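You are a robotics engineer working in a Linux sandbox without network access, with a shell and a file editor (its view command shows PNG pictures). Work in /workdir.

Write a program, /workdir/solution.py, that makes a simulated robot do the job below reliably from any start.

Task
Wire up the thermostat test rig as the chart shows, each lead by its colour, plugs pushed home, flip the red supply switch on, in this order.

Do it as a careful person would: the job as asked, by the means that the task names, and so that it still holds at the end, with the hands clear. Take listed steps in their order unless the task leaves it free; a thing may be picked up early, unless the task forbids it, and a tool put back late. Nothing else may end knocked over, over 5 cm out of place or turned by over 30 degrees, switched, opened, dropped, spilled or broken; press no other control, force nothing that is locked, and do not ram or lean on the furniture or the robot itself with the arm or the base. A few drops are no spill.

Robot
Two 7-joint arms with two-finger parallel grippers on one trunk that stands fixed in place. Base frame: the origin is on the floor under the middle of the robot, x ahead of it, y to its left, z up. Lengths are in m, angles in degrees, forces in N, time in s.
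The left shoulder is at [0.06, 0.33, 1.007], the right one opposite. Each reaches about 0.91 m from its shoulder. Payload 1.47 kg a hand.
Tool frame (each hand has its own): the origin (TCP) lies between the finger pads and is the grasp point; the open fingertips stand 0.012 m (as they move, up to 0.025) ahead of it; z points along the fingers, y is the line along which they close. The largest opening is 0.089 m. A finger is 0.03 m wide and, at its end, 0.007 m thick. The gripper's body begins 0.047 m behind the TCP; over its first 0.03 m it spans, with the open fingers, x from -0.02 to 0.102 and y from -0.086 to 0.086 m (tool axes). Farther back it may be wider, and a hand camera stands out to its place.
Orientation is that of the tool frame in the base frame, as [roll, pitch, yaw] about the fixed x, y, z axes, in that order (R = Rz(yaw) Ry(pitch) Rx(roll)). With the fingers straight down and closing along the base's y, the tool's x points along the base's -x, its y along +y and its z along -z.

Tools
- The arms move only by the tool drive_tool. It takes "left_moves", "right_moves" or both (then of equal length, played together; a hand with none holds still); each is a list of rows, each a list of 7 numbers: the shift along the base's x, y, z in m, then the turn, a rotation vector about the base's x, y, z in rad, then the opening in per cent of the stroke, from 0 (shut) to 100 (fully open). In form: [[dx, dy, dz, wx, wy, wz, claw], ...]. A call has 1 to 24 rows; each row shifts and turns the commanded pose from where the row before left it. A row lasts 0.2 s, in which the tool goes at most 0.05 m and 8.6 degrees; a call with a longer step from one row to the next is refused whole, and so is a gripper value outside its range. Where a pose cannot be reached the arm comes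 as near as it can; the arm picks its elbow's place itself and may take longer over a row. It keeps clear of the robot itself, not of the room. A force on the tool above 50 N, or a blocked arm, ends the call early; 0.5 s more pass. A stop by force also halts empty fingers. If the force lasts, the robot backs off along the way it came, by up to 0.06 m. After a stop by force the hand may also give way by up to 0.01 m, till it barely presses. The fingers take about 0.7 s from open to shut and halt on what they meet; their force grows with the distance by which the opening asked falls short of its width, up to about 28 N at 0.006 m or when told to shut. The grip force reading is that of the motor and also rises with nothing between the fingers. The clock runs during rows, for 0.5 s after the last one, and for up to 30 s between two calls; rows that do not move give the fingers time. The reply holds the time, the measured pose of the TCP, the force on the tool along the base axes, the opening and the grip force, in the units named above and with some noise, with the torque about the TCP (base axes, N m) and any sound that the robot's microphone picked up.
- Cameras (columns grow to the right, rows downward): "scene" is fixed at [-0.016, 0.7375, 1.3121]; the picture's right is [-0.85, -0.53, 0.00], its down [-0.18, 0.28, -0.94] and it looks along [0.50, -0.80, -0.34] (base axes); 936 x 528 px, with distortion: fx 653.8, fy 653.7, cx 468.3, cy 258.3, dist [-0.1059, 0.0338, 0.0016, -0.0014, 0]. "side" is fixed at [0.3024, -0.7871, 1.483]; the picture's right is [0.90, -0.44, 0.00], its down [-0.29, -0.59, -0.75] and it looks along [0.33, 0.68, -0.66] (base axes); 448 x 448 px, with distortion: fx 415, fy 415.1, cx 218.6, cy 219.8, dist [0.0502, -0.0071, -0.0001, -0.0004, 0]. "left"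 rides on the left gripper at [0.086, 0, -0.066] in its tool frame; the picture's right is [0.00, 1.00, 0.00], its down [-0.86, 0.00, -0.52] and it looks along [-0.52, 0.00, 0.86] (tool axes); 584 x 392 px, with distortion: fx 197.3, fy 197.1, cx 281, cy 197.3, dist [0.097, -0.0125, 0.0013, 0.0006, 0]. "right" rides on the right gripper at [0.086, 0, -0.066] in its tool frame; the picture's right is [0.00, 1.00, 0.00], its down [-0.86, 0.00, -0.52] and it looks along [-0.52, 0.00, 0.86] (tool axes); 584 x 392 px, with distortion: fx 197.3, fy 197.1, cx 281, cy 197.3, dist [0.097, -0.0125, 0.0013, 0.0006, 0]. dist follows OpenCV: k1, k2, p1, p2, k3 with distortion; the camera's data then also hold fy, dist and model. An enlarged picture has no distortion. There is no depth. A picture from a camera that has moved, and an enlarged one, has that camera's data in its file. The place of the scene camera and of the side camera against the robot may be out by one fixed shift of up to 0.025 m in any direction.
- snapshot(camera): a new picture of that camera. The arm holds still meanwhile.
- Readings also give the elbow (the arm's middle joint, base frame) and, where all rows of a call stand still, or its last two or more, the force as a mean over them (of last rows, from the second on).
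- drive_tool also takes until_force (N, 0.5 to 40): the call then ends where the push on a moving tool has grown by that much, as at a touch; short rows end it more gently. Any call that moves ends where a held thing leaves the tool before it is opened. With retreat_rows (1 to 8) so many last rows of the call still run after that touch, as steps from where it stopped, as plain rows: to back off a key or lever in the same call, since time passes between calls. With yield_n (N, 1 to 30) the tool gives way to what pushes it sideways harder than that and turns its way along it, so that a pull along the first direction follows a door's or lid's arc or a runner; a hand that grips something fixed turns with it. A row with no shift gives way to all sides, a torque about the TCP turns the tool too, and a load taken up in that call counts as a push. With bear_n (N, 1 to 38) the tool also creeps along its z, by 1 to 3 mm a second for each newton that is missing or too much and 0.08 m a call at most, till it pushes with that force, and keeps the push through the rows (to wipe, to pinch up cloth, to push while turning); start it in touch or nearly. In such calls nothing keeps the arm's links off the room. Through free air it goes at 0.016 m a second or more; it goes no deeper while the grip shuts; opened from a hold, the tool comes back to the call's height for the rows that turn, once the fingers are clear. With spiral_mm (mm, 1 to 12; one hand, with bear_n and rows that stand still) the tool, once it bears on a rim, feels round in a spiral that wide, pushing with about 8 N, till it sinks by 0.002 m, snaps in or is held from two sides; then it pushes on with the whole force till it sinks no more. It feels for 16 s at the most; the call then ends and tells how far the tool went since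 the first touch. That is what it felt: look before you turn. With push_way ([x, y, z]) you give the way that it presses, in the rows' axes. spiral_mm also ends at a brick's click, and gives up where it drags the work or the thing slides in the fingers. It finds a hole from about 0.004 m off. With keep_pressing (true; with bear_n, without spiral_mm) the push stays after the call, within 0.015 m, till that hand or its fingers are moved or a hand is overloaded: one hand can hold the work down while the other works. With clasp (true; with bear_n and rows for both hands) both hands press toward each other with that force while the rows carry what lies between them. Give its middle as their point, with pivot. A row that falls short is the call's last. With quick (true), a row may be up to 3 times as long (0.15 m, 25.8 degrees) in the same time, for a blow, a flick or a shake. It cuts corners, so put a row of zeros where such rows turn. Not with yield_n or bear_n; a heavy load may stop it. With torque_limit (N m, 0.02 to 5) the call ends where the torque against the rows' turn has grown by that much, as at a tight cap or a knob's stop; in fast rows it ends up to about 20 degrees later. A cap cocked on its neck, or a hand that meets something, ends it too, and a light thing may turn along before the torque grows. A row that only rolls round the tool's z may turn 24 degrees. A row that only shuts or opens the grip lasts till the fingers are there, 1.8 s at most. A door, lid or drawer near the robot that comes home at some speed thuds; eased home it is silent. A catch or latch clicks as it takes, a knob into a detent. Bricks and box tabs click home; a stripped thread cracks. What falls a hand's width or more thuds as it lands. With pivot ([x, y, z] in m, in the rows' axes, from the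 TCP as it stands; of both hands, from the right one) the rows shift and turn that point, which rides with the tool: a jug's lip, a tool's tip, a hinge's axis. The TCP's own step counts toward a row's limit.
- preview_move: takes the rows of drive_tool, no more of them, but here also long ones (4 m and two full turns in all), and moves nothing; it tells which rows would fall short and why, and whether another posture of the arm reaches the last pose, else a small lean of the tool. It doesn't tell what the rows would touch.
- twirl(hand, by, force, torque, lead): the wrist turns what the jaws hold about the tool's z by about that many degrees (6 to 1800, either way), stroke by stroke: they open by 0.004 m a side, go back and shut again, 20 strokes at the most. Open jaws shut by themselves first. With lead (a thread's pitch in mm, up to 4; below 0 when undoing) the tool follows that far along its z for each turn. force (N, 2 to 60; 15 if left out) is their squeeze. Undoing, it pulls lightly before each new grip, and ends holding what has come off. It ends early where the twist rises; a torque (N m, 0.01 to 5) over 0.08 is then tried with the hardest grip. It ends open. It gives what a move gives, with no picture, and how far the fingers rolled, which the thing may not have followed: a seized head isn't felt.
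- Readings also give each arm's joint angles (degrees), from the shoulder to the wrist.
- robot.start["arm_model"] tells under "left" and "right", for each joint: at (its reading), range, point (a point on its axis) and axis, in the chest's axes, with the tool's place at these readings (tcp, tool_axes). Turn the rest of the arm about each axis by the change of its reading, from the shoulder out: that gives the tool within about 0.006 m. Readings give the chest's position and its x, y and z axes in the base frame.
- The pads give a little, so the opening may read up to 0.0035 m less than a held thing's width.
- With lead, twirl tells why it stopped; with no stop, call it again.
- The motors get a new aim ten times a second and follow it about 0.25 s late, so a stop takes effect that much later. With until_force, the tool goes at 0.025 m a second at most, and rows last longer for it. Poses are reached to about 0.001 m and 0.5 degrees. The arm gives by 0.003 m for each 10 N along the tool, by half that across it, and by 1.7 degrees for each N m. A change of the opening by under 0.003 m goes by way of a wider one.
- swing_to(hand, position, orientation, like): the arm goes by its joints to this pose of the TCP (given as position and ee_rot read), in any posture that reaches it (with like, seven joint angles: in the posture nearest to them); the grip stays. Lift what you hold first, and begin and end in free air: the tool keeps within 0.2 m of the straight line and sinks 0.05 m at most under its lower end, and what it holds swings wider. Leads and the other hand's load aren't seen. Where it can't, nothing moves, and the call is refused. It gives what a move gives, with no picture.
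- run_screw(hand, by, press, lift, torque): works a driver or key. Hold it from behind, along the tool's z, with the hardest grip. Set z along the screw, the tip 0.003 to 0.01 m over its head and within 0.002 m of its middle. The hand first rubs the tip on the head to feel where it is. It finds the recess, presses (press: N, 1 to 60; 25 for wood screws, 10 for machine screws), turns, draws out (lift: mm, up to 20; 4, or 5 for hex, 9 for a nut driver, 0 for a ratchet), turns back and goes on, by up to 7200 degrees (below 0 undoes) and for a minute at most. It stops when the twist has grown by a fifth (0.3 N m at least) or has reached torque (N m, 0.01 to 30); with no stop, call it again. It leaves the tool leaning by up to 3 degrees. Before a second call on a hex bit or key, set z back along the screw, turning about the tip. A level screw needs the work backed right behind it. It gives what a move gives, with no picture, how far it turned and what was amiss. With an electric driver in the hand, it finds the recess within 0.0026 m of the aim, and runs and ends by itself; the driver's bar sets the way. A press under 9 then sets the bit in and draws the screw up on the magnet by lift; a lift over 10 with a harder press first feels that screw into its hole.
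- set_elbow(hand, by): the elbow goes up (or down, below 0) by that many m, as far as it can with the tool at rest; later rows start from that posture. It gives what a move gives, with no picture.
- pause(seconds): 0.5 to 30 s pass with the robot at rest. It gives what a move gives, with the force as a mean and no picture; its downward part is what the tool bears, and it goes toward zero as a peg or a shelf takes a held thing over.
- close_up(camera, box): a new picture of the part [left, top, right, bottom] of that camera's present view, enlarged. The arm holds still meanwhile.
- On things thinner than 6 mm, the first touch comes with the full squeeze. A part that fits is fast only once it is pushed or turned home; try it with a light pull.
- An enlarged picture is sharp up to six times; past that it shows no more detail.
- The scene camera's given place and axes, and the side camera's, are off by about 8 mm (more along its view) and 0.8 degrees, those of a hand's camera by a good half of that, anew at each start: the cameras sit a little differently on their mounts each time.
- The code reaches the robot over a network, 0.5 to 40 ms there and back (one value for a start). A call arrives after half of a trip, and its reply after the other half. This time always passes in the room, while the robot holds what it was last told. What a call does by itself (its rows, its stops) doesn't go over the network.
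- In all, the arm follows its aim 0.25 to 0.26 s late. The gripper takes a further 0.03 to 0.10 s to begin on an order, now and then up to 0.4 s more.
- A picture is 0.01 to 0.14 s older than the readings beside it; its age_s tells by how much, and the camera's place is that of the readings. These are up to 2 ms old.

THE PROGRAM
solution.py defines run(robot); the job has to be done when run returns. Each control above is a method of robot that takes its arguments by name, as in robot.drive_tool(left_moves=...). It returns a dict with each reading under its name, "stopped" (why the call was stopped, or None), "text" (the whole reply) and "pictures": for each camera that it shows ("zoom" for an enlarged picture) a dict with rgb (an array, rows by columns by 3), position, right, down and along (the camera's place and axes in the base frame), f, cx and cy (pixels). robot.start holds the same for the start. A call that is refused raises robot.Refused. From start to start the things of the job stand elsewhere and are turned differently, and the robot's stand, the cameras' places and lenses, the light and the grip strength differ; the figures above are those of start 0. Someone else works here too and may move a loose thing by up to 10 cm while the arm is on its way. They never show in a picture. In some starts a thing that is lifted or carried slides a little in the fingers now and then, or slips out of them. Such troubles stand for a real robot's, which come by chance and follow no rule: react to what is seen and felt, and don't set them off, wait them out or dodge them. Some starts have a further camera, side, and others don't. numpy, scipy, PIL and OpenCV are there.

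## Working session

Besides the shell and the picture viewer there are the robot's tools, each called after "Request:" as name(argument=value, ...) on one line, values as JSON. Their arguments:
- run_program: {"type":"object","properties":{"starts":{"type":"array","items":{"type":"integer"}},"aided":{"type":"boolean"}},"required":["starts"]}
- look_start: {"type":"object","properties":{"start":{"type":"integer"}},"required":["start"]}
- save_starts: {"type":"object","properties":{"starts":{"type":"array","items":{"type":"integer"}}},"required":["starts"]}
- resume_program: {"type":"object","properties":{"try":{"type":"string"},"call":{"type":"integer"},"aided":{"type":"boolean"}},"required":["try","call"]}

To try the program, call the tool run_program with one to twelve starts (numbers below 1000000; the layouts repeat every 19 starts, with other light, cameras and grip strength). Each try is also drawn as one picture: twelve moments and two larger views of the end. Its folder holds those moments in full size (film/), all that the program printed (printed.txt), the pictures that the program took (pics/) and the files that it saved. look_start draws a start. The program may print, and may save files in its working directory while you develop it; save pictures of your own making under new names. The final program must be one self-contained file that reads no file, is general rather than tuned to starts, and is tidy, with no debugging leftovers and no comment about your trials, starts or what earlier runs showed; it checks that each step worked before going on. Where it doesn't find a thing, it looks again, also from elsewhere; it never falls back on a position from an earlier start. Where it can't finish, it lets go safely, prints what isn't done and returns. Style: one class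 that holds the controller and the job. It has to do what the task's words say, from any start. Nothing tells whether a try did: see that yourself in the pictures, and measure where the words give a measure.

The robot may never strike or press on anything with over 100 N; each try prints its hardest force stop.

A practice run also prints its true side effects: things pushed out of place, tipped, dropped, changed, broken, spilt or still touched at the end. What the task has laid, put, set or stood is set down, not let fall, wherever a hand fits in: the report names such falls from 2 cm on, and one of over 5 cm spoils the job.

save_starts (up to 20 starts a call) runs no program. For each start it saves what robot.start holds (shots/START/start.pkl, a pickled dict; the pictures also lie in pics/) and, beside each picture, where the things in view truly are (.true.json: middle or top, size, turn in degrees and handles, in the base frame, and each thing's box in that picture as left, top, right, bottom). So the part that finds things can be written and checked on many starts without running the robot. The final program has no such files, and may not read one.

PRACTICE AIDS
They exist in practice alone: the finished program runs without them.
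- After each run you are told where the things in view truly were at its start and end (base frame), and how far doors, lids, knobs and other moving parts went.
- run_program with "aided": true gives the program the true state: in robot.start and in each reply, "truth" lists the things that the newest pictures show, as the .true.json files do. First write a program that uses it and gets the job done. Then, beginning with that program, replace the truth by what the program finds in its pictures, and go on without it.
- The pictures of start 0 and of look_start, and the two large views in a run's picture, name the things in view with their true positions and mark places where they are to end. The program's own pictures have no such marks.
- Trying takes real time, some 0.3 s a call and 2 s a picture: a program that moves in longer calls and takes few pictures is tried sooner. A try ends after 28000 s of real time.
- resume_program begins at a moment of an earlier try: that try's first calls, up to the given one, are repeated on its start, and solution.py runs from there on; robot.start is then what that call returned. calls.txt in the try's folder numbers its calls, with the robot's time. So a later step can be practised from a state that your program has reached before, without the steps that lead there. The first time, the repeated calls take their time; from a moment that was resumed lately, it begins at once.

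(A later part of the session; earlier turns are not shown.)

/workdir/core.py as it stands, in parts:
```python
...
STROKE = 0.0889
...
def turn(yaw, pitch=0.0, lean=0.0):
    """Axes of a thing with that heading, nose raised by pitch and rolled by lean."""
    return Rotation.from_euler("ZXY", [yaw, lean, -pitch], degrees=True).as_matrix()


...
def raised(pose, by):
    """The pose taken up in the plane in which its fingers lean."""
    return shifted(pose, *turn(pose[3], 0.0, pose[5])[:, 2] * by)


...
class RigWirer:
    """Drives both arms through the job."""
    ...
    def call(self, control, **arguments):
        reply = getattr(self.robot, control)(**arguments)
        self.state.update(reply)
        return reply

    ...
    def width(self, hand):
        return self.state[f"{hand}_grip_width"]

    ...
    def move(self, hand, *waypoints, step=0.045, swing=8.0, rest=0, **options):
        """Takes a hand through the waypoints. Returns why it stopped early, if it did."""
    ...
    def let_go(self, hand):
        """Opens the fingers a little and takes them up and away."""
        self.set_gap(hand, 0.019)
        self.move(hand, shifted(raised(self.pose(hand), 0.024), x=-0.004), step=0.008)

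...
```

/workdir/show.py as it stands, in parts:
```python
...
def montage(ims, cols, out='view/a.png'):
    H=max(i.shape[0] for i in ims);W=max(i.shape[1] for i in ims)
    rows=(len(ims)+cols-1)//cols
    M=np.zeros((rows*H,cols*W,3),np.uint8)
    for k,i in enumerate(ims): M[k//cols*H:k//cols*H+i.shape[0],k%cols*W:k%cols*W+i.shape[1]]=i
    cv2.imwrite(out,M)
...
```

```bash
cd /workdir && sed -n 900,1345p core.py
```

```text
        return [places[np.argmin(crowd + 25 * length(places - [-0.08, y, LYING_Z]))] for y in ys]

    def plan(self, plug, grips, centre, onward):
        """A hand and one of the grips with which the plug gets to a point and that much farther; or None."""
        leftward = wrap(plug.heading) > 0 if abs(wrap(plug.heading)) > 20 else centre[1] > 0.1
        hands = ["left", "right"] if leftward else ["right", "left"]
        options = [(grip.cost + 0.7 * rank + 1.0 * (winding != 0), hand, winding, grip)
                   for rank, hand in enumerate(hands) for winding in (0, 360 * HANDS[hand]) for grip in grips]
        tried = set()
        for _, hand, winding, grip in sorted(options, key=lambda option: option[0]):
            grasp = grip.pose.copy()
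            grasp[3] = wrap(plug.heading) + winding
            if (hand, winding, grip.pitch) in tried or not -60 < HANDS[hand] * grasp[3] < 340:
                continue
            tried.add((hand, winding, grip.pitch))
            carry = self.way_to_place(self.in_hand(plug, grasp), grasp, centre)
            if self.reaches(hand, [*self.way_to_grasp(grasp), grasp, *carry, shifted(carry[-1], x=onward)]):
                return hand, Record(**{**vars(grip), "pose": grasp})
        return None

    # ---------------------------------------------------------------- taking and laying down

    def approach(self, hand, high):
        """Takes the hand to a pose over the table, turning it while it is well up."""
        pose = self.pose(hand)
        between = (pose + 3 * high) / 4
        between[2] = max(between[2], high[2] + 0.02)
        return not self.move(hand, between, high, rest=1) and self.is_at(hand, high, 0.01, 5.0)

    def close_on(self, hand, grasp):
        """Lowers the open fingers to a grasp and shuts them, unless something lies under them."""
        self.move(hand, raised(grasp, 0.016))
        self.settle(hand, raised(grasp, 0.016))
        self.move(hand, grasp, step=0.002, until_force=4)
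        if self.pose(hand)[2] - grasp[2] > 0.005:
            self.note("something lies under the fingers")
            return False
        self.set_gap(hand, 0.0)
        return True

    def examine(self, hand, plug, grasp):
        """Goes to just above a grasp, looking at the plug from two sides. Returns the plug as seen, or None."""
        high, above = self.way_to_grasp(grasp)
        if not self.approach(hand, high):
            self.note("the hand did not get to the plug")
            return None
        views = [self.look(hand, plug.centre, 110)]
        if self.move(hand, shifted(raised(above, 0.03), x=-0.01), above, rest=1):
            self.note("the hand was stopped on its way down")
            return None
        views.append(self.look(hand, plug.centre, 150))
        seen = self.search_plug(plug, views, [0.004, 0.004, 0.0025, 6, 4, 8], (0.0, -0.003, 0.003))
        if seen.support < 0.35 or length(seen.centre - plug.centre) > 0.012:
            self.note(f"the {plug.colour} plug is not where it was")
            return None
        return seen

    def take(self, hand, plug, grip):
        """Goes to a plug and grips it. Returns how it sits in the hand, or None."""
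        self.gap[hand] = grip.gap
        seen = self.examine(hand, plug, grip.pose)
        if seen is None:
            return None
        grasp = self.grasp_pose(seen, grip)
        grasp[3] = grip.pose[3] + wrap(grasp[3] - grip.pose[3])
        if self.clearance(grasp, grip.gap) < 0.0005 or not self.close_on(hand, grasp):
            return None
        if not 0.0095 < self.width(hand) < 0.0148:
            self.note(f"the fingers shut on {1000 * self.width(hand):.1f} mm, which is not a plug alone")
            self.set_gap(hand, grip.gap)
            return None
        pose = self.pose(hand)
        seen.axes = turn(pose[3], seen.rise, pose[5])
        held = self.in_hand(seen, pose)
        held.centre[1] = 0.0
        return held

    def lead_along(self, hand, *waypoints):
        """Takes a lead through the waypoints. Where it is caught, the hand gives it slack. Returns whether it got through."""
        start = self.pose(hand)
        if not self.move(hand, *waypoints, step=0.005, swing=3.0, until_force=TUG):
            return True
        if self.width(hand) > 0.001:
            self.note("the lead is caught")
            pose = self.pose(hand)
            self.move(hand, shifted(pose, *np.clip(start[:2] - pose[:2], -0.025, [0.0, 0.025])), step=0.01)
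        return False

    def carry(self, hand, held, centre):
        """Carries the held plug to just over or before a point. Returns whether it got there; else the hand is empty."""
        way = self.way_to_place(held, self.pose(hand), centre)
        arrived = self.lead_along(hand, *way[:-1])
        if self.width(hand) < 0.009:
            self.note(f"the {held.colour} plug slipped out of the fingers")
            self.let_go(hand)
            return False
        if not arrived:
            self.lower(hand)
        return arrived

    def lower(self, hand):
        """Lowers what the hand holds till it, or the fingers, touch the table, and lets go."""
        pose = self.pose(hand)
        tips = pose[:3] + grid([-FINGER, FINGER], [-0.018, 0.018], [TIP]).reshape(-1, 3) @ tool_axes(pose).T
        self.move(hand, shifted(pose, z=TABLE_Z + 0.001 - tips[:, 2].min()), step=0.004, until_force=4)
        self.let_go(hand)

    def let_go(self, hand):
        """Opens the fingers a little and takes them up and away."""
        self.set_gap(hand, 0.019)
        self.move(hand, shifted(raised(self.pose(hand), 0.024), x=-0.004), step=0.008)

    def lay_down(self, hand, held, places):
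        """Lays the held plug on the first of the places that the hand reaches, else where the hand is."""
        self.note(f"laying the {held.colour} plug down for a new grip")
        place = next((p for p in places if self.reaches(hand, self.way_to_place(held, self.pose(hand), p))), None)
        if place is None or self.carry(hand, held, place):
            self.lower(hand)

    # ---------------------------------------------------------------- bringing a plug into the open

    def dragged(self, chain, targets):
        """Where the first point of a chain ends up when its last point is drawn straight to each target."""
        links = length(np.diff(chain, axis=0))
        chains = np.repeat(chain[None], len(targets), axis=0)
        for share in np.linspace(0, 1, 17)[1:]:
            chains[:, -1] = chain[-1] + share * (targets - chain[-1])
            for i in reversed(range(len(links))):
                chains[:, i] = chains[:, i + 1] + links[i] * unit(chains[:, i] - chains[:, i + 1])
        return chains[:, 0]

    def draws(self, end):
        """Ways to bring a lead's end into the open: where to take its cable, its way there and where to draw it."""
        line, found = end.line, []
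        targets = grid(*(np.linspace(*WORK_AREA[:, i], count) for i, count in enumerate((9, 30))), [0])
        targets = targets.reshape(-1, 3)[:, :2]
        high = end.clutter[end.clutter[:, 2] > TABLE_Z + 0.03][::8, :2]
        for i in range(25, len(line) - 25, 5):
            spot, chord = line[i, :2], line[i + 8, :2] - line[i - 8, :2]
            if (line[i, 2] > TABLE_Z + 0.014 or length(chord) < 0.029 or 0.002 * i < end.snare + 0.02
                    or end.shown[i - 3:i + 4].mean() < 0.5 or outside(spot, WORK_AREA) > 0.045):
                continue
            pulls = targets - spot
            slack = 0.002 * (len(line) - i) - length(targets - line[-1, :2])
            usable = (unit(pulls) @ unit(chord) > 0.1) & (length(pulls) > 0.03) & ((slack > 0.025) | (not end.tied))
            if not usable.any():
                continue
            goals, pulls = targets[usable], pulls[usable]
            plugs = self.dragged(line[i % 10:i + 1:10, :2], goals)
            share = np.clip((high - spot) @ pulls.T / length(pulls) ** 2, 0, 1)
            in_way = (length(high[:, None] - spot - share[..., None] * pulls) < 0.02).any(axis=0)
            beyond = self.side(end.socket) * (plugs[:, 1] - SOCKET_Y[end.socket])
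            cost = (crowding(end.clutter, spot, 0.017) / 25.0 + crowding(end.clutter, plugs, 0.023) / 60.0
                    + crowding(end.clutter, goals, 0.025) / 200.0 + 6.0 * in_way + 3.0 * length(pulls)
                    + 100 * outside(plugs, WORK_AREA) + 30 * np.maximum(beyond, 0) * (end.snare > 0)
                    + 80 * np.maximum(end.snare + 0.04 - length(plugs - line[0, :2]), 0))
            found.append((cost.min(), spot, np.degrees(np.arctan2(chord[1], chord[0])), goals[cost.argmin()]))
        return [way[1:] for way in sorted(found, key=lambda way: way[0])]

    def onto_cable(self, hand, colour, grasp):
        """A grasp shifted sideways onto the cable that the hand sees below it."""
        spot, axes = np.array([*grasp[:2], TABLE_Z + CABLE / 2]), turn(grasp[3])
        view, across = self.look(hand, spot, 130), np.arange(-0.025, 0.0251, 0.0005)
        strip = sample(view, likeness(view.rgb, colour), spot + grid(np.linspace(-0.006, 0.006, 7), across, [0]) @ axes.T)
        profile = np.nan_to_num(strip).mean(axis=0)
        ridge = gaussian_filter1d(profile, 3) - gaussian_filter1d(profile, 12)
        return shifted(grasp, *axes[:, 1] * across[np.argmax(ridge * (1 - (across / 0.028) ** 2))])

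    def draw_out(self, end):
        """Takes a lead by its cable and draws its end into the open. Returns whether there was a way to try."""
        colour = self.colour[end.socket]
        for spot, heading, goal in self.draws(end)[:10] if end.line is not None else ():
            for hand in sorted(HANDS, key=lambda hand: -HANDS[hand] * (spot[1] + goal[1] + 0.04)):
                yaw = HANDS[hand] * ((HANDS[hand] * heading + 15) % 180 - 15)
                grasp = np.array([*spot, TABLE_Z + TIP + 0.0006, yaw, 0.0, 0.0])
                drawn = np.array([*goal, *grasp[2:]])
                high = np.array([min(spot[0], -0.08), spot[1], 0.08, *grasp[3:]])
                if min(self.clearance(grasp, 0.017), self.clearance(drawn, 0.019)) > 0.003 and self.reaches(
                        hand, [high, grasp, raised(drawn, 0.04), drawn]):
                    self.note(f"drawing the {colour} lead into the open with the {hand} hand")
                    self.gap[hand] = 0.017
                    if not self.approach(hand, high):
                        return True
                    grasp = self.onto_cable(hand, colour, grasp)
                    if self.clearance(grasp, 0.017) > 0.001 and self.close_on(hand, grasp):
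                        if 0.001 < self.width(hand) < 0.007:
                            self.lead_along(hand, raised(grasp, 0.012), raised((7 * grasp + drawn) / 8, 0.04),
                                            raised(drawn, 0.04))
                        self.lower(hand)
                    return True
        return False

    def touch_pose(self, plug, hand, lean):
        """The pose at which the shut fingers, leaning away from the rig, rest on a plug with their outer edge."""
        side = HANDS[hand]
        pose = np.array([min(plug.centre[0], -0.0155), plug.centre[1], LYING_Z, 90.0 * side, 0.0, -lean * side])
        return shifted(pose, *(np.array([0.0, 0.0, BODY[2]]) - tool_axes(pose) @ [0.0, 0.007 * side, TIP]))

    def sweep(self, plug):
        """Slides a plug away from the rig under the fingertips. Returns whether there was a way to try."""
        for lean, hand in product((25, 32, 40), sorted(HANDS, key=lambda hand: -HANDS[hand] * plug.centre[1])):
            touch = self.touch_pose(plug, hand, lean)
            way = [*self.way_to_grasp(touch), touch, shifted(touch, x=-0.025)]
            if min(self.clearance(touch, 0.0), self.clearance(way[1], 0.02)) > 0.002 and self.reaches(hand, way):
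                self.note(f"sliding the {plug.colour} plug away from the rig with the {hand} hand")
                self.gap[hand] = 0.02
                seen = self.examine(hand, plug, touch)
                if seen:
                    touch = self.touch_pose(seen, hand, lean)
                    self.set_gap(hand, 0.0)
                    self.move(hand, shifted(raised(touch, 0.015), x=-0.002), shifted(touch, z=0.004), step=0.008)
                    self.settle(hand, shifted(touch, z=0.004))
                    self.move(hand, shifted(touch, z=-0.009), step=0.0007, until_force=3)
                    pose = self.pose(hand)
                    self.move(hand, pose, pose, shifted(pose, x=-0.025), step=0.002, bear_n=3, push_way=[0, 0, -1])
                    self.move(hand, raised(self.pose(hand), 0.03), step=0.01)
                return True
        return False

    # ---------------------------------------------------------------- plugging in

    def check_hold(self, hand, held):
        """Looks at the plug in the fingers. Returns the view and how it sits, or None if it has slid too far."""
        pose = self.pose(hand)
        guess = self.at_pose(held, pose)
        view = self.look(hand, guess.centre + 0.008 * guess.axes[:, 0], 130)
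        seen = self.search_plug(guess, [view], [0.002, 0.001, 0.0015, 4, 4, 0.7], (0.0, -0.004, 0.004))
        slide = length(seen.centre - guess.centre)
        tilt = np.degrees(length(seen.axes[:, 0] - guess.axes[:, 0]))
        if slide > 0.0045 or tilt > 10 or seen.support < 0.25:
            self.note(f"the {held.colour} plug has slid in the fingers")
            return view, None
        return view, self.in_hand(seen, pose) if slide > 0.0015 and seen.end_support > 0.5 else held

    def push(self, hand, distance, force):
        """Pushes the held plug toward the rig, then takes the load off. Returns whether it snapped home."""
        self.move(hand, shifted(self.pose(hand), x=distance), step=max(0.0012, distance / 23), until_force=force)
        snapped = self.heard("snap")
        load = -self.state[f"{hand}_ft_force"][0]
        if load > 4:
            self.move(hand, shifted(self.pose(hand), x=-(load - 2) / 2500))
        return snapped

    def insert(self, hand, held, socket):
        """Feeds the plug, held before its socket, into it. Returns False if it is still held and not in."""
        pin, yaw = PIN[held.colour], 360.0 * round(self.pose(hand)[3] / 360.0)
        for rise in (0.0, 0.002, -0.002):
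            ready = self.holding_pose(held, self.before(socket), yaw)
            self.move(hand, ready, step=0.008)
            self.settle(hand, ready)
            view, held = self.check_hold(hand, held)
            if held is None or not self.is_at(hand, ready):
                return False
            mouth = self.find_rings(view, [socket], 0.003).get(socket, np.array([0.0, SOCKET_Y[socket], 0.0]))
            start = self.holding_pose(held, mouth + [-BODY[0] - pin - 0.003, 0, rise], yaw)
            self.move(hand, start, step=0.008)
            self.settle(hand, start)
            snapped = self.push(hand, pin + 0.013, 15)
            entered = self.at_pose(held, self.pose(hand)).centre[0] + BODY[0] + pin > 0.0035
            if entered and not snapped and self.width(hand) > 0.009:
                snapped = self.push(hand, 0.012, 22)
            if snapped:
                self.home.add(socket)
            if snapped or entered or self.width(hand) < 0.009:
                return True
            self.move(hand, shifted(self.pose(hand), x=-0.012), step=0.006)
        return False

    def seating_view(self, socket):
        return self.eye_pose(np.array([-0.13, SOCKET_Y[socket], 0.145]), 0.0, 15.0)

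    def seating(self, hand, socket):
        """Looks at a socket from above and notes whether it has a plug, fully in. Returns that plug, or None."""
        guess = Record(colour=self.colour[socket], centre=np.array([-BODY[0], SOCKET_Y[socket], 0.0]), axes=np.eye(3))
        pose = self.seating_view(socket)
        pose[3] = 360.0 * round(self.pose(hand)[3] / 360.0)
        self.move(hand, pose, rest=1)
        plug = self.search_plug(guess, [self.look(hand, guess.centre, 100)], [0.004, 0.001, 0.0002, 10, 0.5, 2],
                                (0.0, -0.004, -0.008))
        present = plug.support > 0.4 and abs(plug.centre[1] - guess.centre[1]) < 0.003
        (self.filled.add if present else self.filled.discard)(socket)
        if not present or (guess.centre[0] - plug.centre[0] > SEATED and plug.end_support > 0.4):
            self.home.discard(socket)
        return plug if present else None

    def press_home(self, hand, plug, socket):
        """Grips a plug that sits in its socket anew, farther back, and pushes it home."""
        grasps = (self.grasp_pose(plug, Record(pitch=pitch, gap=0.019, lift=0.001, lean=0, nose=0.008))
                  for pitch in (8, 18, 28))
        grasp = next((g for g in grasps if self.reaches(hand, [raised(g, 0.04), g, shifted(g, x=0.02)])), None)
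        if grasp is None:
            return
        self.note(f"pressing the plug in {socket} home")
        self.gap[hand] = 0.019
        if self.move(hand, raised(grasp, 0.04)) or not self.close_on(hand, grasp):
            return
        standoff = -BODY[0] - plug.centre[0]
        if self.width(hand) > 0.009 and (self.push(hand, standoff + 0.013, 22) or standoff < SEATED):
            self.home.add(socket)
        self.let_go(hand)

    def inspect(self, socket):
        """Looks at a socket with the nearer hand, and presses its plug home if that stands out."""
        hand = "left" if SOCKET_Y[socket] + self.rig[1] > 0 else "right"
        self.make_room(hand)
        if self.pose(hand)[2] > 0.14 or abs(self.pose(hand)[3]) > 30:
            self.travel(hand, shifted(self.seating_view(socket), x=-0.09, z=0.05))
        plug = self.seating(hand, socket)
        if plug is None:
            self.note(f"there is no plug in {socket}")
        elif socket not in self.home:
            self.press_home(hand, plug, socket)
            self.seating(hand, socket)

    def next_end(self, socket):
        """The end that is meant for a socket, or first a loose one that lies across it."""
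        leads = self.survey("left" if self.side(socket) > 0 else "right", self.tries[socket])
        end = self.free_end(leads, socket)
        uppermost = (self.free_end(leads, other) for other in end.uppermost if self.tries[other] < 3)
        return next((other for other in uppermost if not other.snare), end)

    def work_on(self, end):
        """Does the next thing that brings a socket its plug: plugging it in, or first making that possible."""
        socket, colour, tries = end.socket, self.colour[end.socket], self.tries[end.socket]
        if end.plug is None:
            self.note(f"the {colour} plug for {socket} is not in sight")
            if tries > 0:
                self.draw_out(end)
            return
        grips = self.grips(end.plug)
        free = [grip for grip in grips if grip.hindrance < 2.0 + 0.5 * tries]
        balked = length(self.balked.pop(socket, np.inf) - end.plug.centre) < 0.012
        if not grips and tries % 4 < 3 and self.sweep(end.plug):
            return
        if (not free or balked or (end.snare > 0 and tries < 5)) and self.draw_out(end):
            return
        grips, places = free or grips[:4], self.resting_places(end)
        planned = self.plan(end.plug, [grip for grip in grips if grip.firm], self.before(socket), 0.045)
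        direct = planned is not None
        for place in places:
            planned = planned or self.plan(end.plug, grips, place, 0.0)
        if planned is None:
            self.note(f"no hand reaches the {colour} plug")
            if not (end.plug.centre[0] > WORK_AREA[1, 0] and self.sweep(end.plug)):
                self.draw_out(end)
            return
        hand, grip = planned
        self.note(f"taking the {colour} plug for {socket} with the {hand} hand")
        held = self.take(hand, end.plug, grip)
        if held is None:
            self.balked[socket] = end.plug.centre
        elif not direct or self.width(hand) > 0.0131:
            self.lay_down(hand, held, places)
        elif self.carry(hand, held, self.before(socket)):
            if not self.insert(hand, held, socket):
                self.lay_down(hand, held, places)
                return
            self.let_go(hand)
            self.seating(hand, socket)
            if socket in self.home:
                self.note(f"the {colour} plug is home in {socket}")

    def wire_up(self):
        """Fills all sockets. Returns whether a last look at each has found its plug home."""
        for _ in range(55):
            waiting = [socket for socket in ORDER if socket not in self.home]
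            if not waiting:
                for socket in SOCKET_Y:
                    self.inspect(socket)
                if len(self.home) == len(SOCKET_Y):
                    return True
                continue
            socket = min(waiting, key=lambda socket: self.tries[socket] // 8)
            if self.tries[socket] >= 16:
                break
            if socket in self.filled:
                self.inspect(socket)
            else:
                end = self.next_end(socket)
                socket = end.socket
                self.work_on(end)
            self.tries[socket] += 1
        return False

    # ---------------------------------------------------------------- the switch

    def lamp_lit(self, view):
        """Whether the supply's lamp, a dark spot on its lid while off, is brighter than the lid."""
        span = np.linspace(-0.008, 0.008, 33)
        lid = np.nan_to_num(sample(view, view.rgb[..., 1].copy(), LAMP + grid(span, span, [0])))
        return cv2.blur(lid, (7, 7))[9:-9, 9:-9].min() > 0.8 * np.median(lid) > 0

    def switch_on(self):
        """Presses the rocker's far half down with the shut fingers, till its lamp is lit."""
        for hand, pitch in (("left", 24), ("left", 36), ("right", 24), ("left", 45), ("right", 40)):
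            press = np.array([*(ROCKER_ON - turn(0.0, pitch) @ DOWN @ [FINGER, 0, TIP]), 0.0, pitch, 0.0])
            lookout = self.aimed_pose(ROCKER_ON, 0.19, 15.0 * HANDS[hand], pitch - 6)
            self.make_room(hand)
            self.travel(hand, shifted(lookout, x=-0.08, z=0.03))
            if not self.reaches(hand, [lookout, shifted(press, z=0.03), shifted(press, z=-0.008)]):
                continue
            self.gap[hand] = 0.0
            self.move(hand, lookout, shifted(press, z=0.03), rest=2)
            self.move(hand, shifted(press, z=0.007), step=0.01)
            self.settle(hand, shifted(press, z=0.007))
            self.move(hand, shifted(press, z=-0.007), step=0.001, until_force=7)
            self.move(hand, shifted(press, z=0.03), step=0.015)
            self.gap[hand] = STROKE
            self.move(hand, lookout, rest=2)
            if self.lamp_lit(self.look(hand, LAMP, 110)):
                self.switched_on = True
                self.note("the supply is switched on")
                return

    # ---------------------------------------------------------------- the job

    def finish(self):
        """Lays down what a hand still holds, takes both hands clear and tells what is not done."""
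        for hand in HANDS if self.rig.any() else ():
            try:
                if self.gap[hand] == 0.0 and self.width(hand) > 0.002:
                    self.lower(hand)
                self.park(hand)
            except self.robot.Refused as refusal:
                self.note(f"the {hand} hand could not be parked: {refusal}")
        for socket in ORDER:
            if socket not in self.home:
                self.note(f"not done: no plug is home in {socket}")
        if not self.switched_on:
            self.note("not done: the supply is not switched on")

    def run(self):
        try:
            self.find_rig()
            self.calibrate()
            self.read_chart()
            if self.wire_up():
                self.switch_on()
        except (RuntimeError, self.robot.Refused) as error:
            self.note(f"stopping: {error}")
        finally:
            self.finish()


def run(robot):
    RigWirer(robot).run()
```

```bash
cd /workdir && cat devtail.py; cat t11.py; cat mk.py; cat show.py; cat lg.sh; ls runs/013_start30 runs/013_start30/film | head -60
```

```text
import pickle as _pk, sys as _sys, traceback as _tb, time as _tm
def _mm(v): return np.round(np.asarray(v) * 1e3, 1)
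class Dev(RigWirer):
    n = 0
    calls = 0
    def look(self, hand, at=None, span=None):
        v = super().look(hand, at, span); Dev.n += 1
        tag = f"v{Dev.n:03d}_{_sys._getframe(1).f_code.co_name.strip('<>').replace('listcomp', 'survey')}"
        d = dict(vars(v)); d['rgb'] = np.clip(np.round(v.rgb * self.tint[hand]), 0, 255).astype(np.uint8)
        d.update(tint=self.tint[hand], pose=self.pose(hand), filled=set(self.filled), at=at)
        _pk.dump(d, open(tag + '.pkl', 'wb')); v.tag = tag
        return v
    def search_plug(self, guess, views, *a, **k):
        p = super().search_plug(guess, views, *a, **k)
        who = _sys._getframe(1).f_code.co_name
        print(f"     {views[-1].tag} {p.colour} at {_mm(p.centre)} shift {_mm(guess.axes.T @ (p.centre - guess.centre))} turn "
              f"{Rotation.from_matrix(guess.axes.T @ p.axes).as_rotvec(degrees=True).round(1)} rise {p.rise:.1f} sup {p.support:.2f} {p.end_support:.2f}")
        for v in views:
            _pk.dump(dict(guess={x: getattr(guess, x) for x in ('colour', 'centre', 'axes')}, fit={x: getattr(p, x) for x in ('colour', 'centre', 'axes')},
                          views=[v.tag for v in views]), open(v.tag + '.fit', 'wb'))
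        return p
    def call(self, control, **a):
        r = super().call(control, **a)
        if control not in ('snapshot', 'close_up'):
            extra = [l for l in r['text'].split('\n') if l and not l.startswith(('time', 'left_', 'right_', 'chest', 'left joints', 'right joints'))]
            text = ' | '.join(extra).replace('; the commanded pose is now the measured one', '').replace('the force on the tool changed by as much as was asked', 'FORCE')
            if extra and not (control == 'swing_to' and len(text) < 0): print('      >>', r.get('time'), _sys._getframe(2).f_code.co_name, text[:260])
        return r
    def calibrate(self):
        super().calibrate(); print('    rig', self.rig.round(4), [(h, _mm(m[:3]), np.degrees(m[3:]).round(2)) for h, m in self.mount.items()], 'pics', Dev.n)
        _pk.dump((self.rig, self.mount, self.tint), open('cal.pk', 'wb'))
    def onto_cable(self, hand, colour, grasp):
        g = super().onto_cable(hand, colour, grasp); print('    cable shift', _mm((g - grasp)[:2])); return g
    def survey(self, hand, attempt):
        leads = super().survey(hand, attempt)
        print(f"  survey v{Dev.n - 1:03d} t={self.state['time']} try {attempt}: " + '; '.join(f"{c[0]} L{0 if l.line is None else 2 * len(l.line)} " + ' '.join(f"({p.centre[0]*1e3:.0f},{p.centre[1]*1e3:.0f},{p.heading:.0f})" for p in l.plugs if p) for c, l in leads.items()))
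        return leads
    def free_end(self, leads, socket):
        e = super().free_end(leads, socket); print('    end for', socket, 'snare', round(e.snare, 3), e.uppermost, 'plug', e.plug and (_mm(e.plug.centre[:2]), round(e.plug.score, 2), round(e.plug.support, 2))); return e
    def grips(self, plug):
        g = super().grips(plug); print('    grips', len(g), 'least hindrance', min([round(x.hindrance, 2) for x in g], default=None)); return g
    def plan(self, plug, grips, centre, onward):
        p = super().plan(plug, grips, centre, onward)
        print('    plan to', _mm(centre), p and (p[0], {k: round(float(v), 3) for k, v in vars(p[1]).items() if k != 'pose'}, 'yaw', round(p[1].pose[3]))); return p
    def draws(self, end):
        d = super().draws(end); print('    draws', len(d), [(_mm(a), round(h), _mm(g)) for a, h, g in d[:2]]); return d
    def close_on(self, hand, grasp):
        r = super().close_on(hand, grasp); print('    closed', r, 'width', self.width(hand), 'off', _mm((self.pose(hand) - grasp)[:3]), (self.pose(hand) - grasp)[3:].round(1), 'F', self.state[hand + '_ft_force'], 'grip', self.state[hand + '_grip_force']); return r
    def find_rings(self, view, sockets, within):
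        r = super().find_rings(view, sockets, within)
        if len(sockets) == 1: print('    mouth', [_mm(v - [0, SOCKET_Y[k], 0]) for k, v in r.items()])
        return r
    def push(self, hand, distance, force):
        a = self.pose(hand); r = super().push(hand, distance, force)
        print('    push', r, 'went', _mm((self.pose(hand) - a)[:3]), 'F', self.state[hand + '_ft_force'], 'w', self.width(hand), 'j', np.round(self.state[hand + '_joint angles'])); return r
    def lower(self, hand):
        print('    lower from', _mm(self.pose(hand)[:3]), 'w', self.width(hand), 'F', self.state[hand + '_ft_force']); super().lower(hand)


def run(robot):
    np.set_printoptions(suppress=True, linewidth=200, legacy='1.25')
    d = Dev(robot)
    try:
        if 'RESUME' in globals():
            pics = {h: d.call('snapshot', camera=h)['pictures'][h] for h in HANDS}
            d.call('pause', seconds=0.5); robot.start.update(d.state); robot.start['pictures'] = pics
            d.rig, d.mount = np.array(RESUME['rig']), {h: np.array(RESUME[h]) for h in HANDS}
            d.colour = {s: c for row, c in zip(CHART_ROWS, ["red", "white", "orange", "blue", "green"]) for s in row}
            d.filled, d.home = set(RESUME['filled']), set(RESUME['filled'])
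            d.find_rig = d.calibrate = d.read_chart = lambda: None
            exec(RESUME.get('code', ''), globals(), {'d': d})
        d.run()
    except Exception:
        print(_tb.format_exc())
    print(' ' * 2500)
    print('RESULT home', len(d.home), 'switch', d.switched_on, 'tries', list(d.tries[s] for s in ORDER), 'pics', Dev.n)
import sys
from t6 import *
def maps_of(run, nums):
    ims=[]
    for n in nums:
        f=sorted(glob.glob(f'runs/{run}*/v{n:03d}_*.pkl'))[0]; g=sorted(glob.glob(f'runs/{run}*/v{n+1:03d}_*.pkl'))[0]
        vs=[load(f),load(g)]; w=bot(vs[0].filled); w.tint={h:vs[0].tint for h in HANDS}
        maps=w.map_leads(vs); leads={c:w.find_lead(c,vs,maps) for c in COLOURS}
        im=picture(w,vs,leads); cv2.putText(im,f'{run} {n}',(4,14),0,0.5,(0,0,0),1); ims.append(im)
    return ims
if __name__=='__main__':
    montage(maps_of(sys.argv[1],map(int,sys.argv[2:])),2)
# mk.py RUN VIEWNUM [code]: solution.py that resumes after that picture
import sys, glob, pickle, os, numpy as np
from show import load
run,n=sys.argv[1],int(sys.argv[2]); d=glob.glob(f'runs/{run}')[0]
v=load(glob.glob(f'{d}/v{n:03d}_*.pkl')[0])
if os.path.exists(d+'/cal.pk'): rig,m,_=pickle.load(open(d+'/cal.pk','rb')); c=dict(rig=rig,**m)
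else: c=pickle.load(open('cal009.pkl','rb'))[run]
R={k:x.tolist() for k,x in c.items()}; R['filled']=sorted(v.filled); R['code']=sys.argv[3] if len(sys.argv)>3 else ''
open('solution.py','w').write(open('core.py').read()+open('devtail.py').read()+f'\nRESUME = {R!r}\n')
pics=[l for l in open(d+'/calls.txt') if 'snapshot' in l or 'close_up' in l]; print(pics[n-1][:100],R['filled'])
import sys, glob, pickle, cv2, numpy as np
from types import SimpleNamespace as R
import core
# usage: show.py run pattern cols scale [from to]
def load(f):
    d = pickle.load(open(f,'rb')); v = R(**d); v.raw = v.rgb; v.rgb = v.rgb.astype(np.float32)/v.tint; v.tag=f.split('/')[-1][:-4]; return v
def draw_plug(im, v, p, col):
    B = core.BODY
    c = np.array([[a,b,d] for a in (-1,1) for b in (-1,1) for d in (-1,1)])*B
    px = core.project(v, p['centre'] + c @ p['axes'].T)
    for i in range(8):
        for j in range(i):
            if bin(i^j).count('1')==1: cv2.line(im, tuple(np.round(px[i]*16).astype(int)), tuple(np.round(px[j]*16).astype(int)), col, 1, cv2.LINE_AA, 4)
def montage(ims, cols, out='view/a.png'):
    H=max(i.shape[0] for i in ims);W=max(i.shape[1] for i in ims)
    rows=(len(ims)+cols-1)//cols
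    M=np.zeros((rows*H,cols*W,3),np.uint8)
    for k,i in enumerate(ims): M[k//cols*H:k//cols*H+i.shape[0],k%cols*W:k%cols*W+i.shape[1]]=i
    cv2.imwrite(out,M)
if __name__=='__main__':
    run, pat, cols, sc = sys.argv[1], sys.argv[2], int(sys.argv[3]), float(sys.argv[4])
    lo, hi = (int(sys.argv[5]), int(sys.argv[6])) if len(sys.argv)>6 else (0,9999)
    import re, os
    d = glob.glob(f'runs/{run}*')[0]
    fs = [f for f in sorted(glob.glob(d+'/v*.pkl')) if re.search(pat, f.split('/')[-1]) and lo<=int(f.split('/')[-1][1:4])<=hi]
    ims=[]
    for f in fs:
        v=load(f); im=np.ascontiguousarray(v.raw[...,::-1])
        if os.path.exists(f[:-4]+'.fit') and not os.environ.get('RAW'):
            ft=pickle.load(open(f[:-4]+'.fit','rb'))
            draw_plug(im,v,ft['fit'],(255,255,0))
        im=cv2.resize(im[::-1,::-1],None,fx=sc,fy=sc,interpolation=cv2.INTER_AREA if sc<1 else cv2.INTER_CUBIC)
        cv2.putText(im,v.tag+' '+v.hand,(4,14),0,0.45,(0,255,255),1); ims.append(im)
    montage(ims,cols); print(len(ims), ims[0].shape)
#!/bin/bash
# condensed log
grep -v '^ *$' runs/$1*/printed.txt | sed 's/array//g; s/ *| *stops so far[^|]*//; s/; the commanded pose now lies on the row.s line, as far along as the tool got//; s/thermostat/th/g' | grep -v 'stops so far' | grep -vE "${2:-mouth|chart}" | cut -c1-${3:-170}
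runs/013_start30:
cal.pk
calls.txt
film
film.png
pics
printed.txt
solution.py
v001_find_rig.pkl
v002_find_rig.pkl
v003_socket_views.pkl
v004_socket_views.pkl
v005_socket_views.pkl
v006_socket_views.pkl
v007_socket_views.pkl
v008_socket_views.pkl
v009_socket_views.pkl
v010_socket_views.pkl
v011_socket_views.pkl
v012_socket_views.pkl
v013_socket_views.pkl
v014_socket_views.pkl
v015_read_chart.pkl
v016_survey.pkl
v017_survey.pkl
v018_examine.fit
v018_examine.pkl
v019_examine.fit
v019_examine.pkl
v020_check_hold.fit
v020_check_hold.pkl
v021_seating.fit
v021_seating.pkl
v022_survey.pkl
v023_survey.pkl
v024_examine.fit
v024_examine.pkl
v025_examine.fit
v025_examine.pkl
v026_check_hold.fit
v026_check_hold.pkl
v027_seating.fit
v027_seating.pkl
v028_survey.pkl
v029_survey.pkl
v030_examine.fit
v030_examine.pkl
v031_examine.fit
v031_examine.pkl
v032_check_hold.fit
v032_check_hold.pkl
v033_seating.fit
v033_seating.pkl
v034_survey.pkl
v035_survey.pkl
v036_examine.fit
v036_examine.pkl
v037_examine.fit
v037_examine.pkl
v038_check_hold.fit
```

```bash
cd /workdir && python3 t11.py 013_start30 49 55 59 61 && grep -n "" runs/013_start30/calls.txt | awk -F: '$0 ~ /3[6-9][0-9]\.[0-9]|40[0-5]\.[0-9]/' | cut -c1-220 | head -40; ls runs/013_start30/film; grep -n -A12 "drawing the white" runs/013_start30/printed.txt | cut -c1-300 | head -40
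```

```text
241:241 361.1 s swing_to
242:242 361.1 s close_up
243:243 361.1 s close_up
244:244 367.7 s swing_to
245:245 367.7 s preview_move
246:246 370.8 s drive_tool
247:247 370.8 s close_up
248:248 371.9 s drive_tool
249:249 372.6 s drive_tool
250:250 373.4 s drive_tool
251:251 374.1 s drive_tool
252:252 376.2 s drive_tool
253:253 377.5 s drive_tool
254:254 382.8 s drive_tool
255:255 387.8 s drive_tool
256:256 389.1 s drive_tool
257:257 391.6 s drive_tool
258:258 392.9 s drive_tool
259:259 394.2 s drive_tool
260:260 394.9 s drive_tool
261:261 396.6 s drive_tool
262:262 397.9 s swing_to
263:263 400.4 s swing_to
264:264 400.4 s close_up
265:265 400.4 s close_up
266:266 403.0 s swing_to
267:267 404.3 s swing_to
268:268 405.8 s drive_tool
269:269 405.8 s close_up
00_0s.png
01_36s.png
02_62s.png
03_101s.png
04_132s.png
05_185s.png
06_236s.png
07_329s.png
08_410s.png
09_576s.png
10_680s.png
11_773s.png
100:[ 367.7 s] drawing the white lead into the open with the left hand
101-    cable shift [-1.4  0.6]
102-    closed True width 0.0026 off [1.  0.6 1.3] [-0.1  0.1  0. ] F [0.1, 0.3, -0.4] grip 28.0
103-      >> 387.8 lead_along stopped in row 22 (left hand): FORCE; the commanded pose now lies on the row's line, as far along as the tool got
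104-[ 387.8 s] the lead is caught
105-    lower from [-168.6  205.6   18.6] w 0.0026 F [0.7, -0.9, 0.8]
106-      >> 397.9 park heard: pop, thud, thud, thud
107-      >> 400.4 survey heard: thud
108-     v060_seating white at [-20.1 131.    0. ] shift [-5.1 -1.   0. ] turn [-0.2  0.  -0.3] rise -0.0 sup 0.32 0.65
109-[ 405.8 s] there is no plug in PROBE
110-  survey v059 t=405.8 try 1: r L384 ; o L432 (-176,-288,-87); g L432 (-115,-336,-69); b L432 (-59,-186,-29); w L0 
111-    end for thermostat PROBE snare 0.0 [] plug None
112-[ 405.8 s] the white plug for thermostat PROBE is not in sight
```

View /workdir/view/a.png

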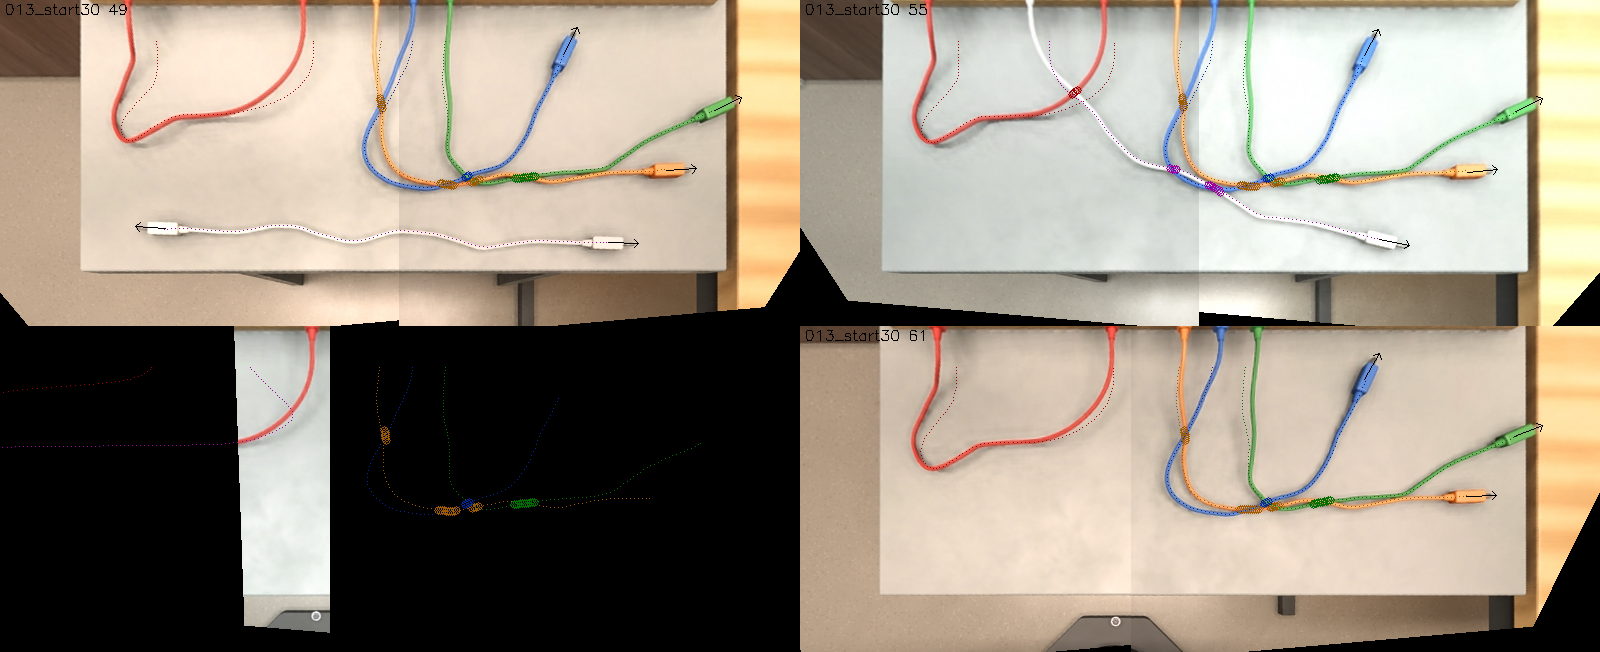

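```bash
cd /workdir && cat > probe_tail.py <<'EOF'

def run(robot):
    import pickle
    d = RigWirer(robot)
    d.rig = np.array([0.6299, -0.0944, 0.7864, 0.1149])
    d.yaw['left'] = 67.0
    d.gap['left'] = 0.0
    n = [0]
    def shot(tag):
        p = d.pose('left')
        print(tag, np.round(p[:3] * 1e3), p[3:].round(), d.state['left_ft_force'], d.width('left'))
        first = d.call('snapshot', camera='scene')['pictures']['scene']
        w = d.rig[:3] + turn(d.rig[3]) @ (p[:3] + [0.02, -0.02, -0.0])
        loc = (w - first['position']) @ np.column_stack([first[k] for k in ('right', 'down', 'along')])
        u, v = loc[0] / loc[2] * first['f'] + first['cx'], loc[1] / loc[2] * first['f'] + first['cy']
        box = [int(np.clip(u - 130, 0, 676)), int(np.clip(v - 70, 0, 381))]; box += [box[0] + 260, box[1] + 147]
        z = d.call('close_up', camera='scene', box=box)['pictures']['zoom']['rgb']
        h = d.call('snapshot', camera='left')['pictures']['left']['rgb']
        n[0] += 1
        cv2.imwrite(f'p{n[0]}_scene.png', z[..., ::-1]); cv2.imwrite(f'p{n[0]}_hand.png', h[..., ::-1])
    d.call('pause', seconds=0.5)
    shot('lowered')
    d.let_go('left')
    shot('let go')
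    pose = d.pose('left')
    d.move('left', raised(pose, 0.04 - pose[2]))
    shot('up 40')
    d.gap['left'] = STROKE
    d.move('left', [min(pose[0], -0.12), pose[1], 0.15, *pose[3:5], 0.0])
    shot('up 150')
EOF
cat core.py probe_tail.py > solution.py
```

```text
(no output)
```

Request:
resume_program(try="013_start30", call=257)

```text
start 30: the program ran to its end; ended at 397 s after 17 calls; force stops 0; side effects: none; picture: runs/014_start30/film.png
truly, at the start (base frame, m): red lead middle [0.517, -0.114, 0.743]; red plug middle [0.513, 0.106, 0.746], turned 99.0 degrees; red plug middle [0.521, -0.334, 0.746], turned 115.0 degrees; white lead middle [0.39, -0.102, 0.743]; white plug middle [0.397, 0.121, 0.746], turned 102.0 degrees; white plug middle [0.382, -0.324, 0.746], turned 94.0 degrees; orange lead middle [0.487, -0.1, 0.744]; orange plug middle [0.485, 0.119, 0.746], turned 68.0 degrees; orange plug middle [0.467, -0.319, 0.746], turned 130.0 degrees; blue lead middle [0.58, -0.057, 0.743]; blue plug middle [0.583, 0.163, 0.746], turned 115.0 degrees; blue plug middle [0.577, -0.277, 0.746], turned 113.0 degrees; green lead middle [0.474, -0.188, 0.743]; green plug middle [0.452, 0.029, 0.746], turned 118.0 degrees; green plug middle [0.506, -0.404, 0.746], turned 120.0 degrees; red supply switch middle [0.659, 0.128, 0.825], turned to -12.0 degrees (shut -12.0, open 12.0)
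truly, at the end (base frame, m): red lead middle [0.522, 0.108, 0.749]; red plug middle [0.615, 0.128, 0.785], turned -177.0 degrees; red plug middle [0.515, -0.071, 0.746], turned -174.0 degrees; white lead middle [0.487, 0.076, 0.758]; white plug middle [0.617, 0.037, 0.786], turned -86.0 degrees; white plug middle [0.408, -0.068, 0.747], turned -2.0 degrees; orange lead middle [0.475, -0.184, 0.752]; orange plug middle [0.615, -0.095, 0.786], turned 164.0 degrees; orange plug middle [0.454, -0.382, 0.746], turned 17.0 degrees; blue lead middle [0.492, -0.159, 0.755]; blue plug middle [0.615, -0.128, 0.785], turned -107.0 degrees; blue plug middle [0.57, -0.284, 0.746], turned 68.0 degrees; green lead middle [0.485, -0.244, 0.754]; green plug middle [0.615, -0.161, 0.786], turned -75.0 degrees; green plug middle [0.515, -0.429, 0.746], turned 32.0 degrees; red supply switch middle [0.659, 0.128, 0.825], turned to -12.0 degrees (shut -12.0, open 12.0)
truly, parts that move: red supply switch turns from -12 (shut) to 12 (open) degrees: -12 at the start, -12 to -12 on the way, -12 at the end
lowered [-166.  207.  -18.] [67.  0. -0.] [2.2, -1.1, 0.8] 0.0029
let go [-172.  208.    6.] [67.  0. -0.] [-0.2, 0.2, 0.7] 0.0188
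up 40 [-172.  208.   38.] [67.  0. -0.] [-0.9, -1.1, 0.2] 0.019
up 150 [-173.  209.  149.] [67. -0.  0.] [1.3, 0.4, 0.4] 0.0888
```

```bash
cd /workdir && python3 -c "
import cv2
from show import montage
ims=[]
for k in range(1,5):
    s=cv2.imread(f'runs/014_start30/p{k}_scene.png'); h=cv2.imread(f'runs/014_start30/p{k}_hand.png')
    ims+= [cv2.resize(s,(694,392)), h]
montage(ims,2)"
```

```text
(no output)
```

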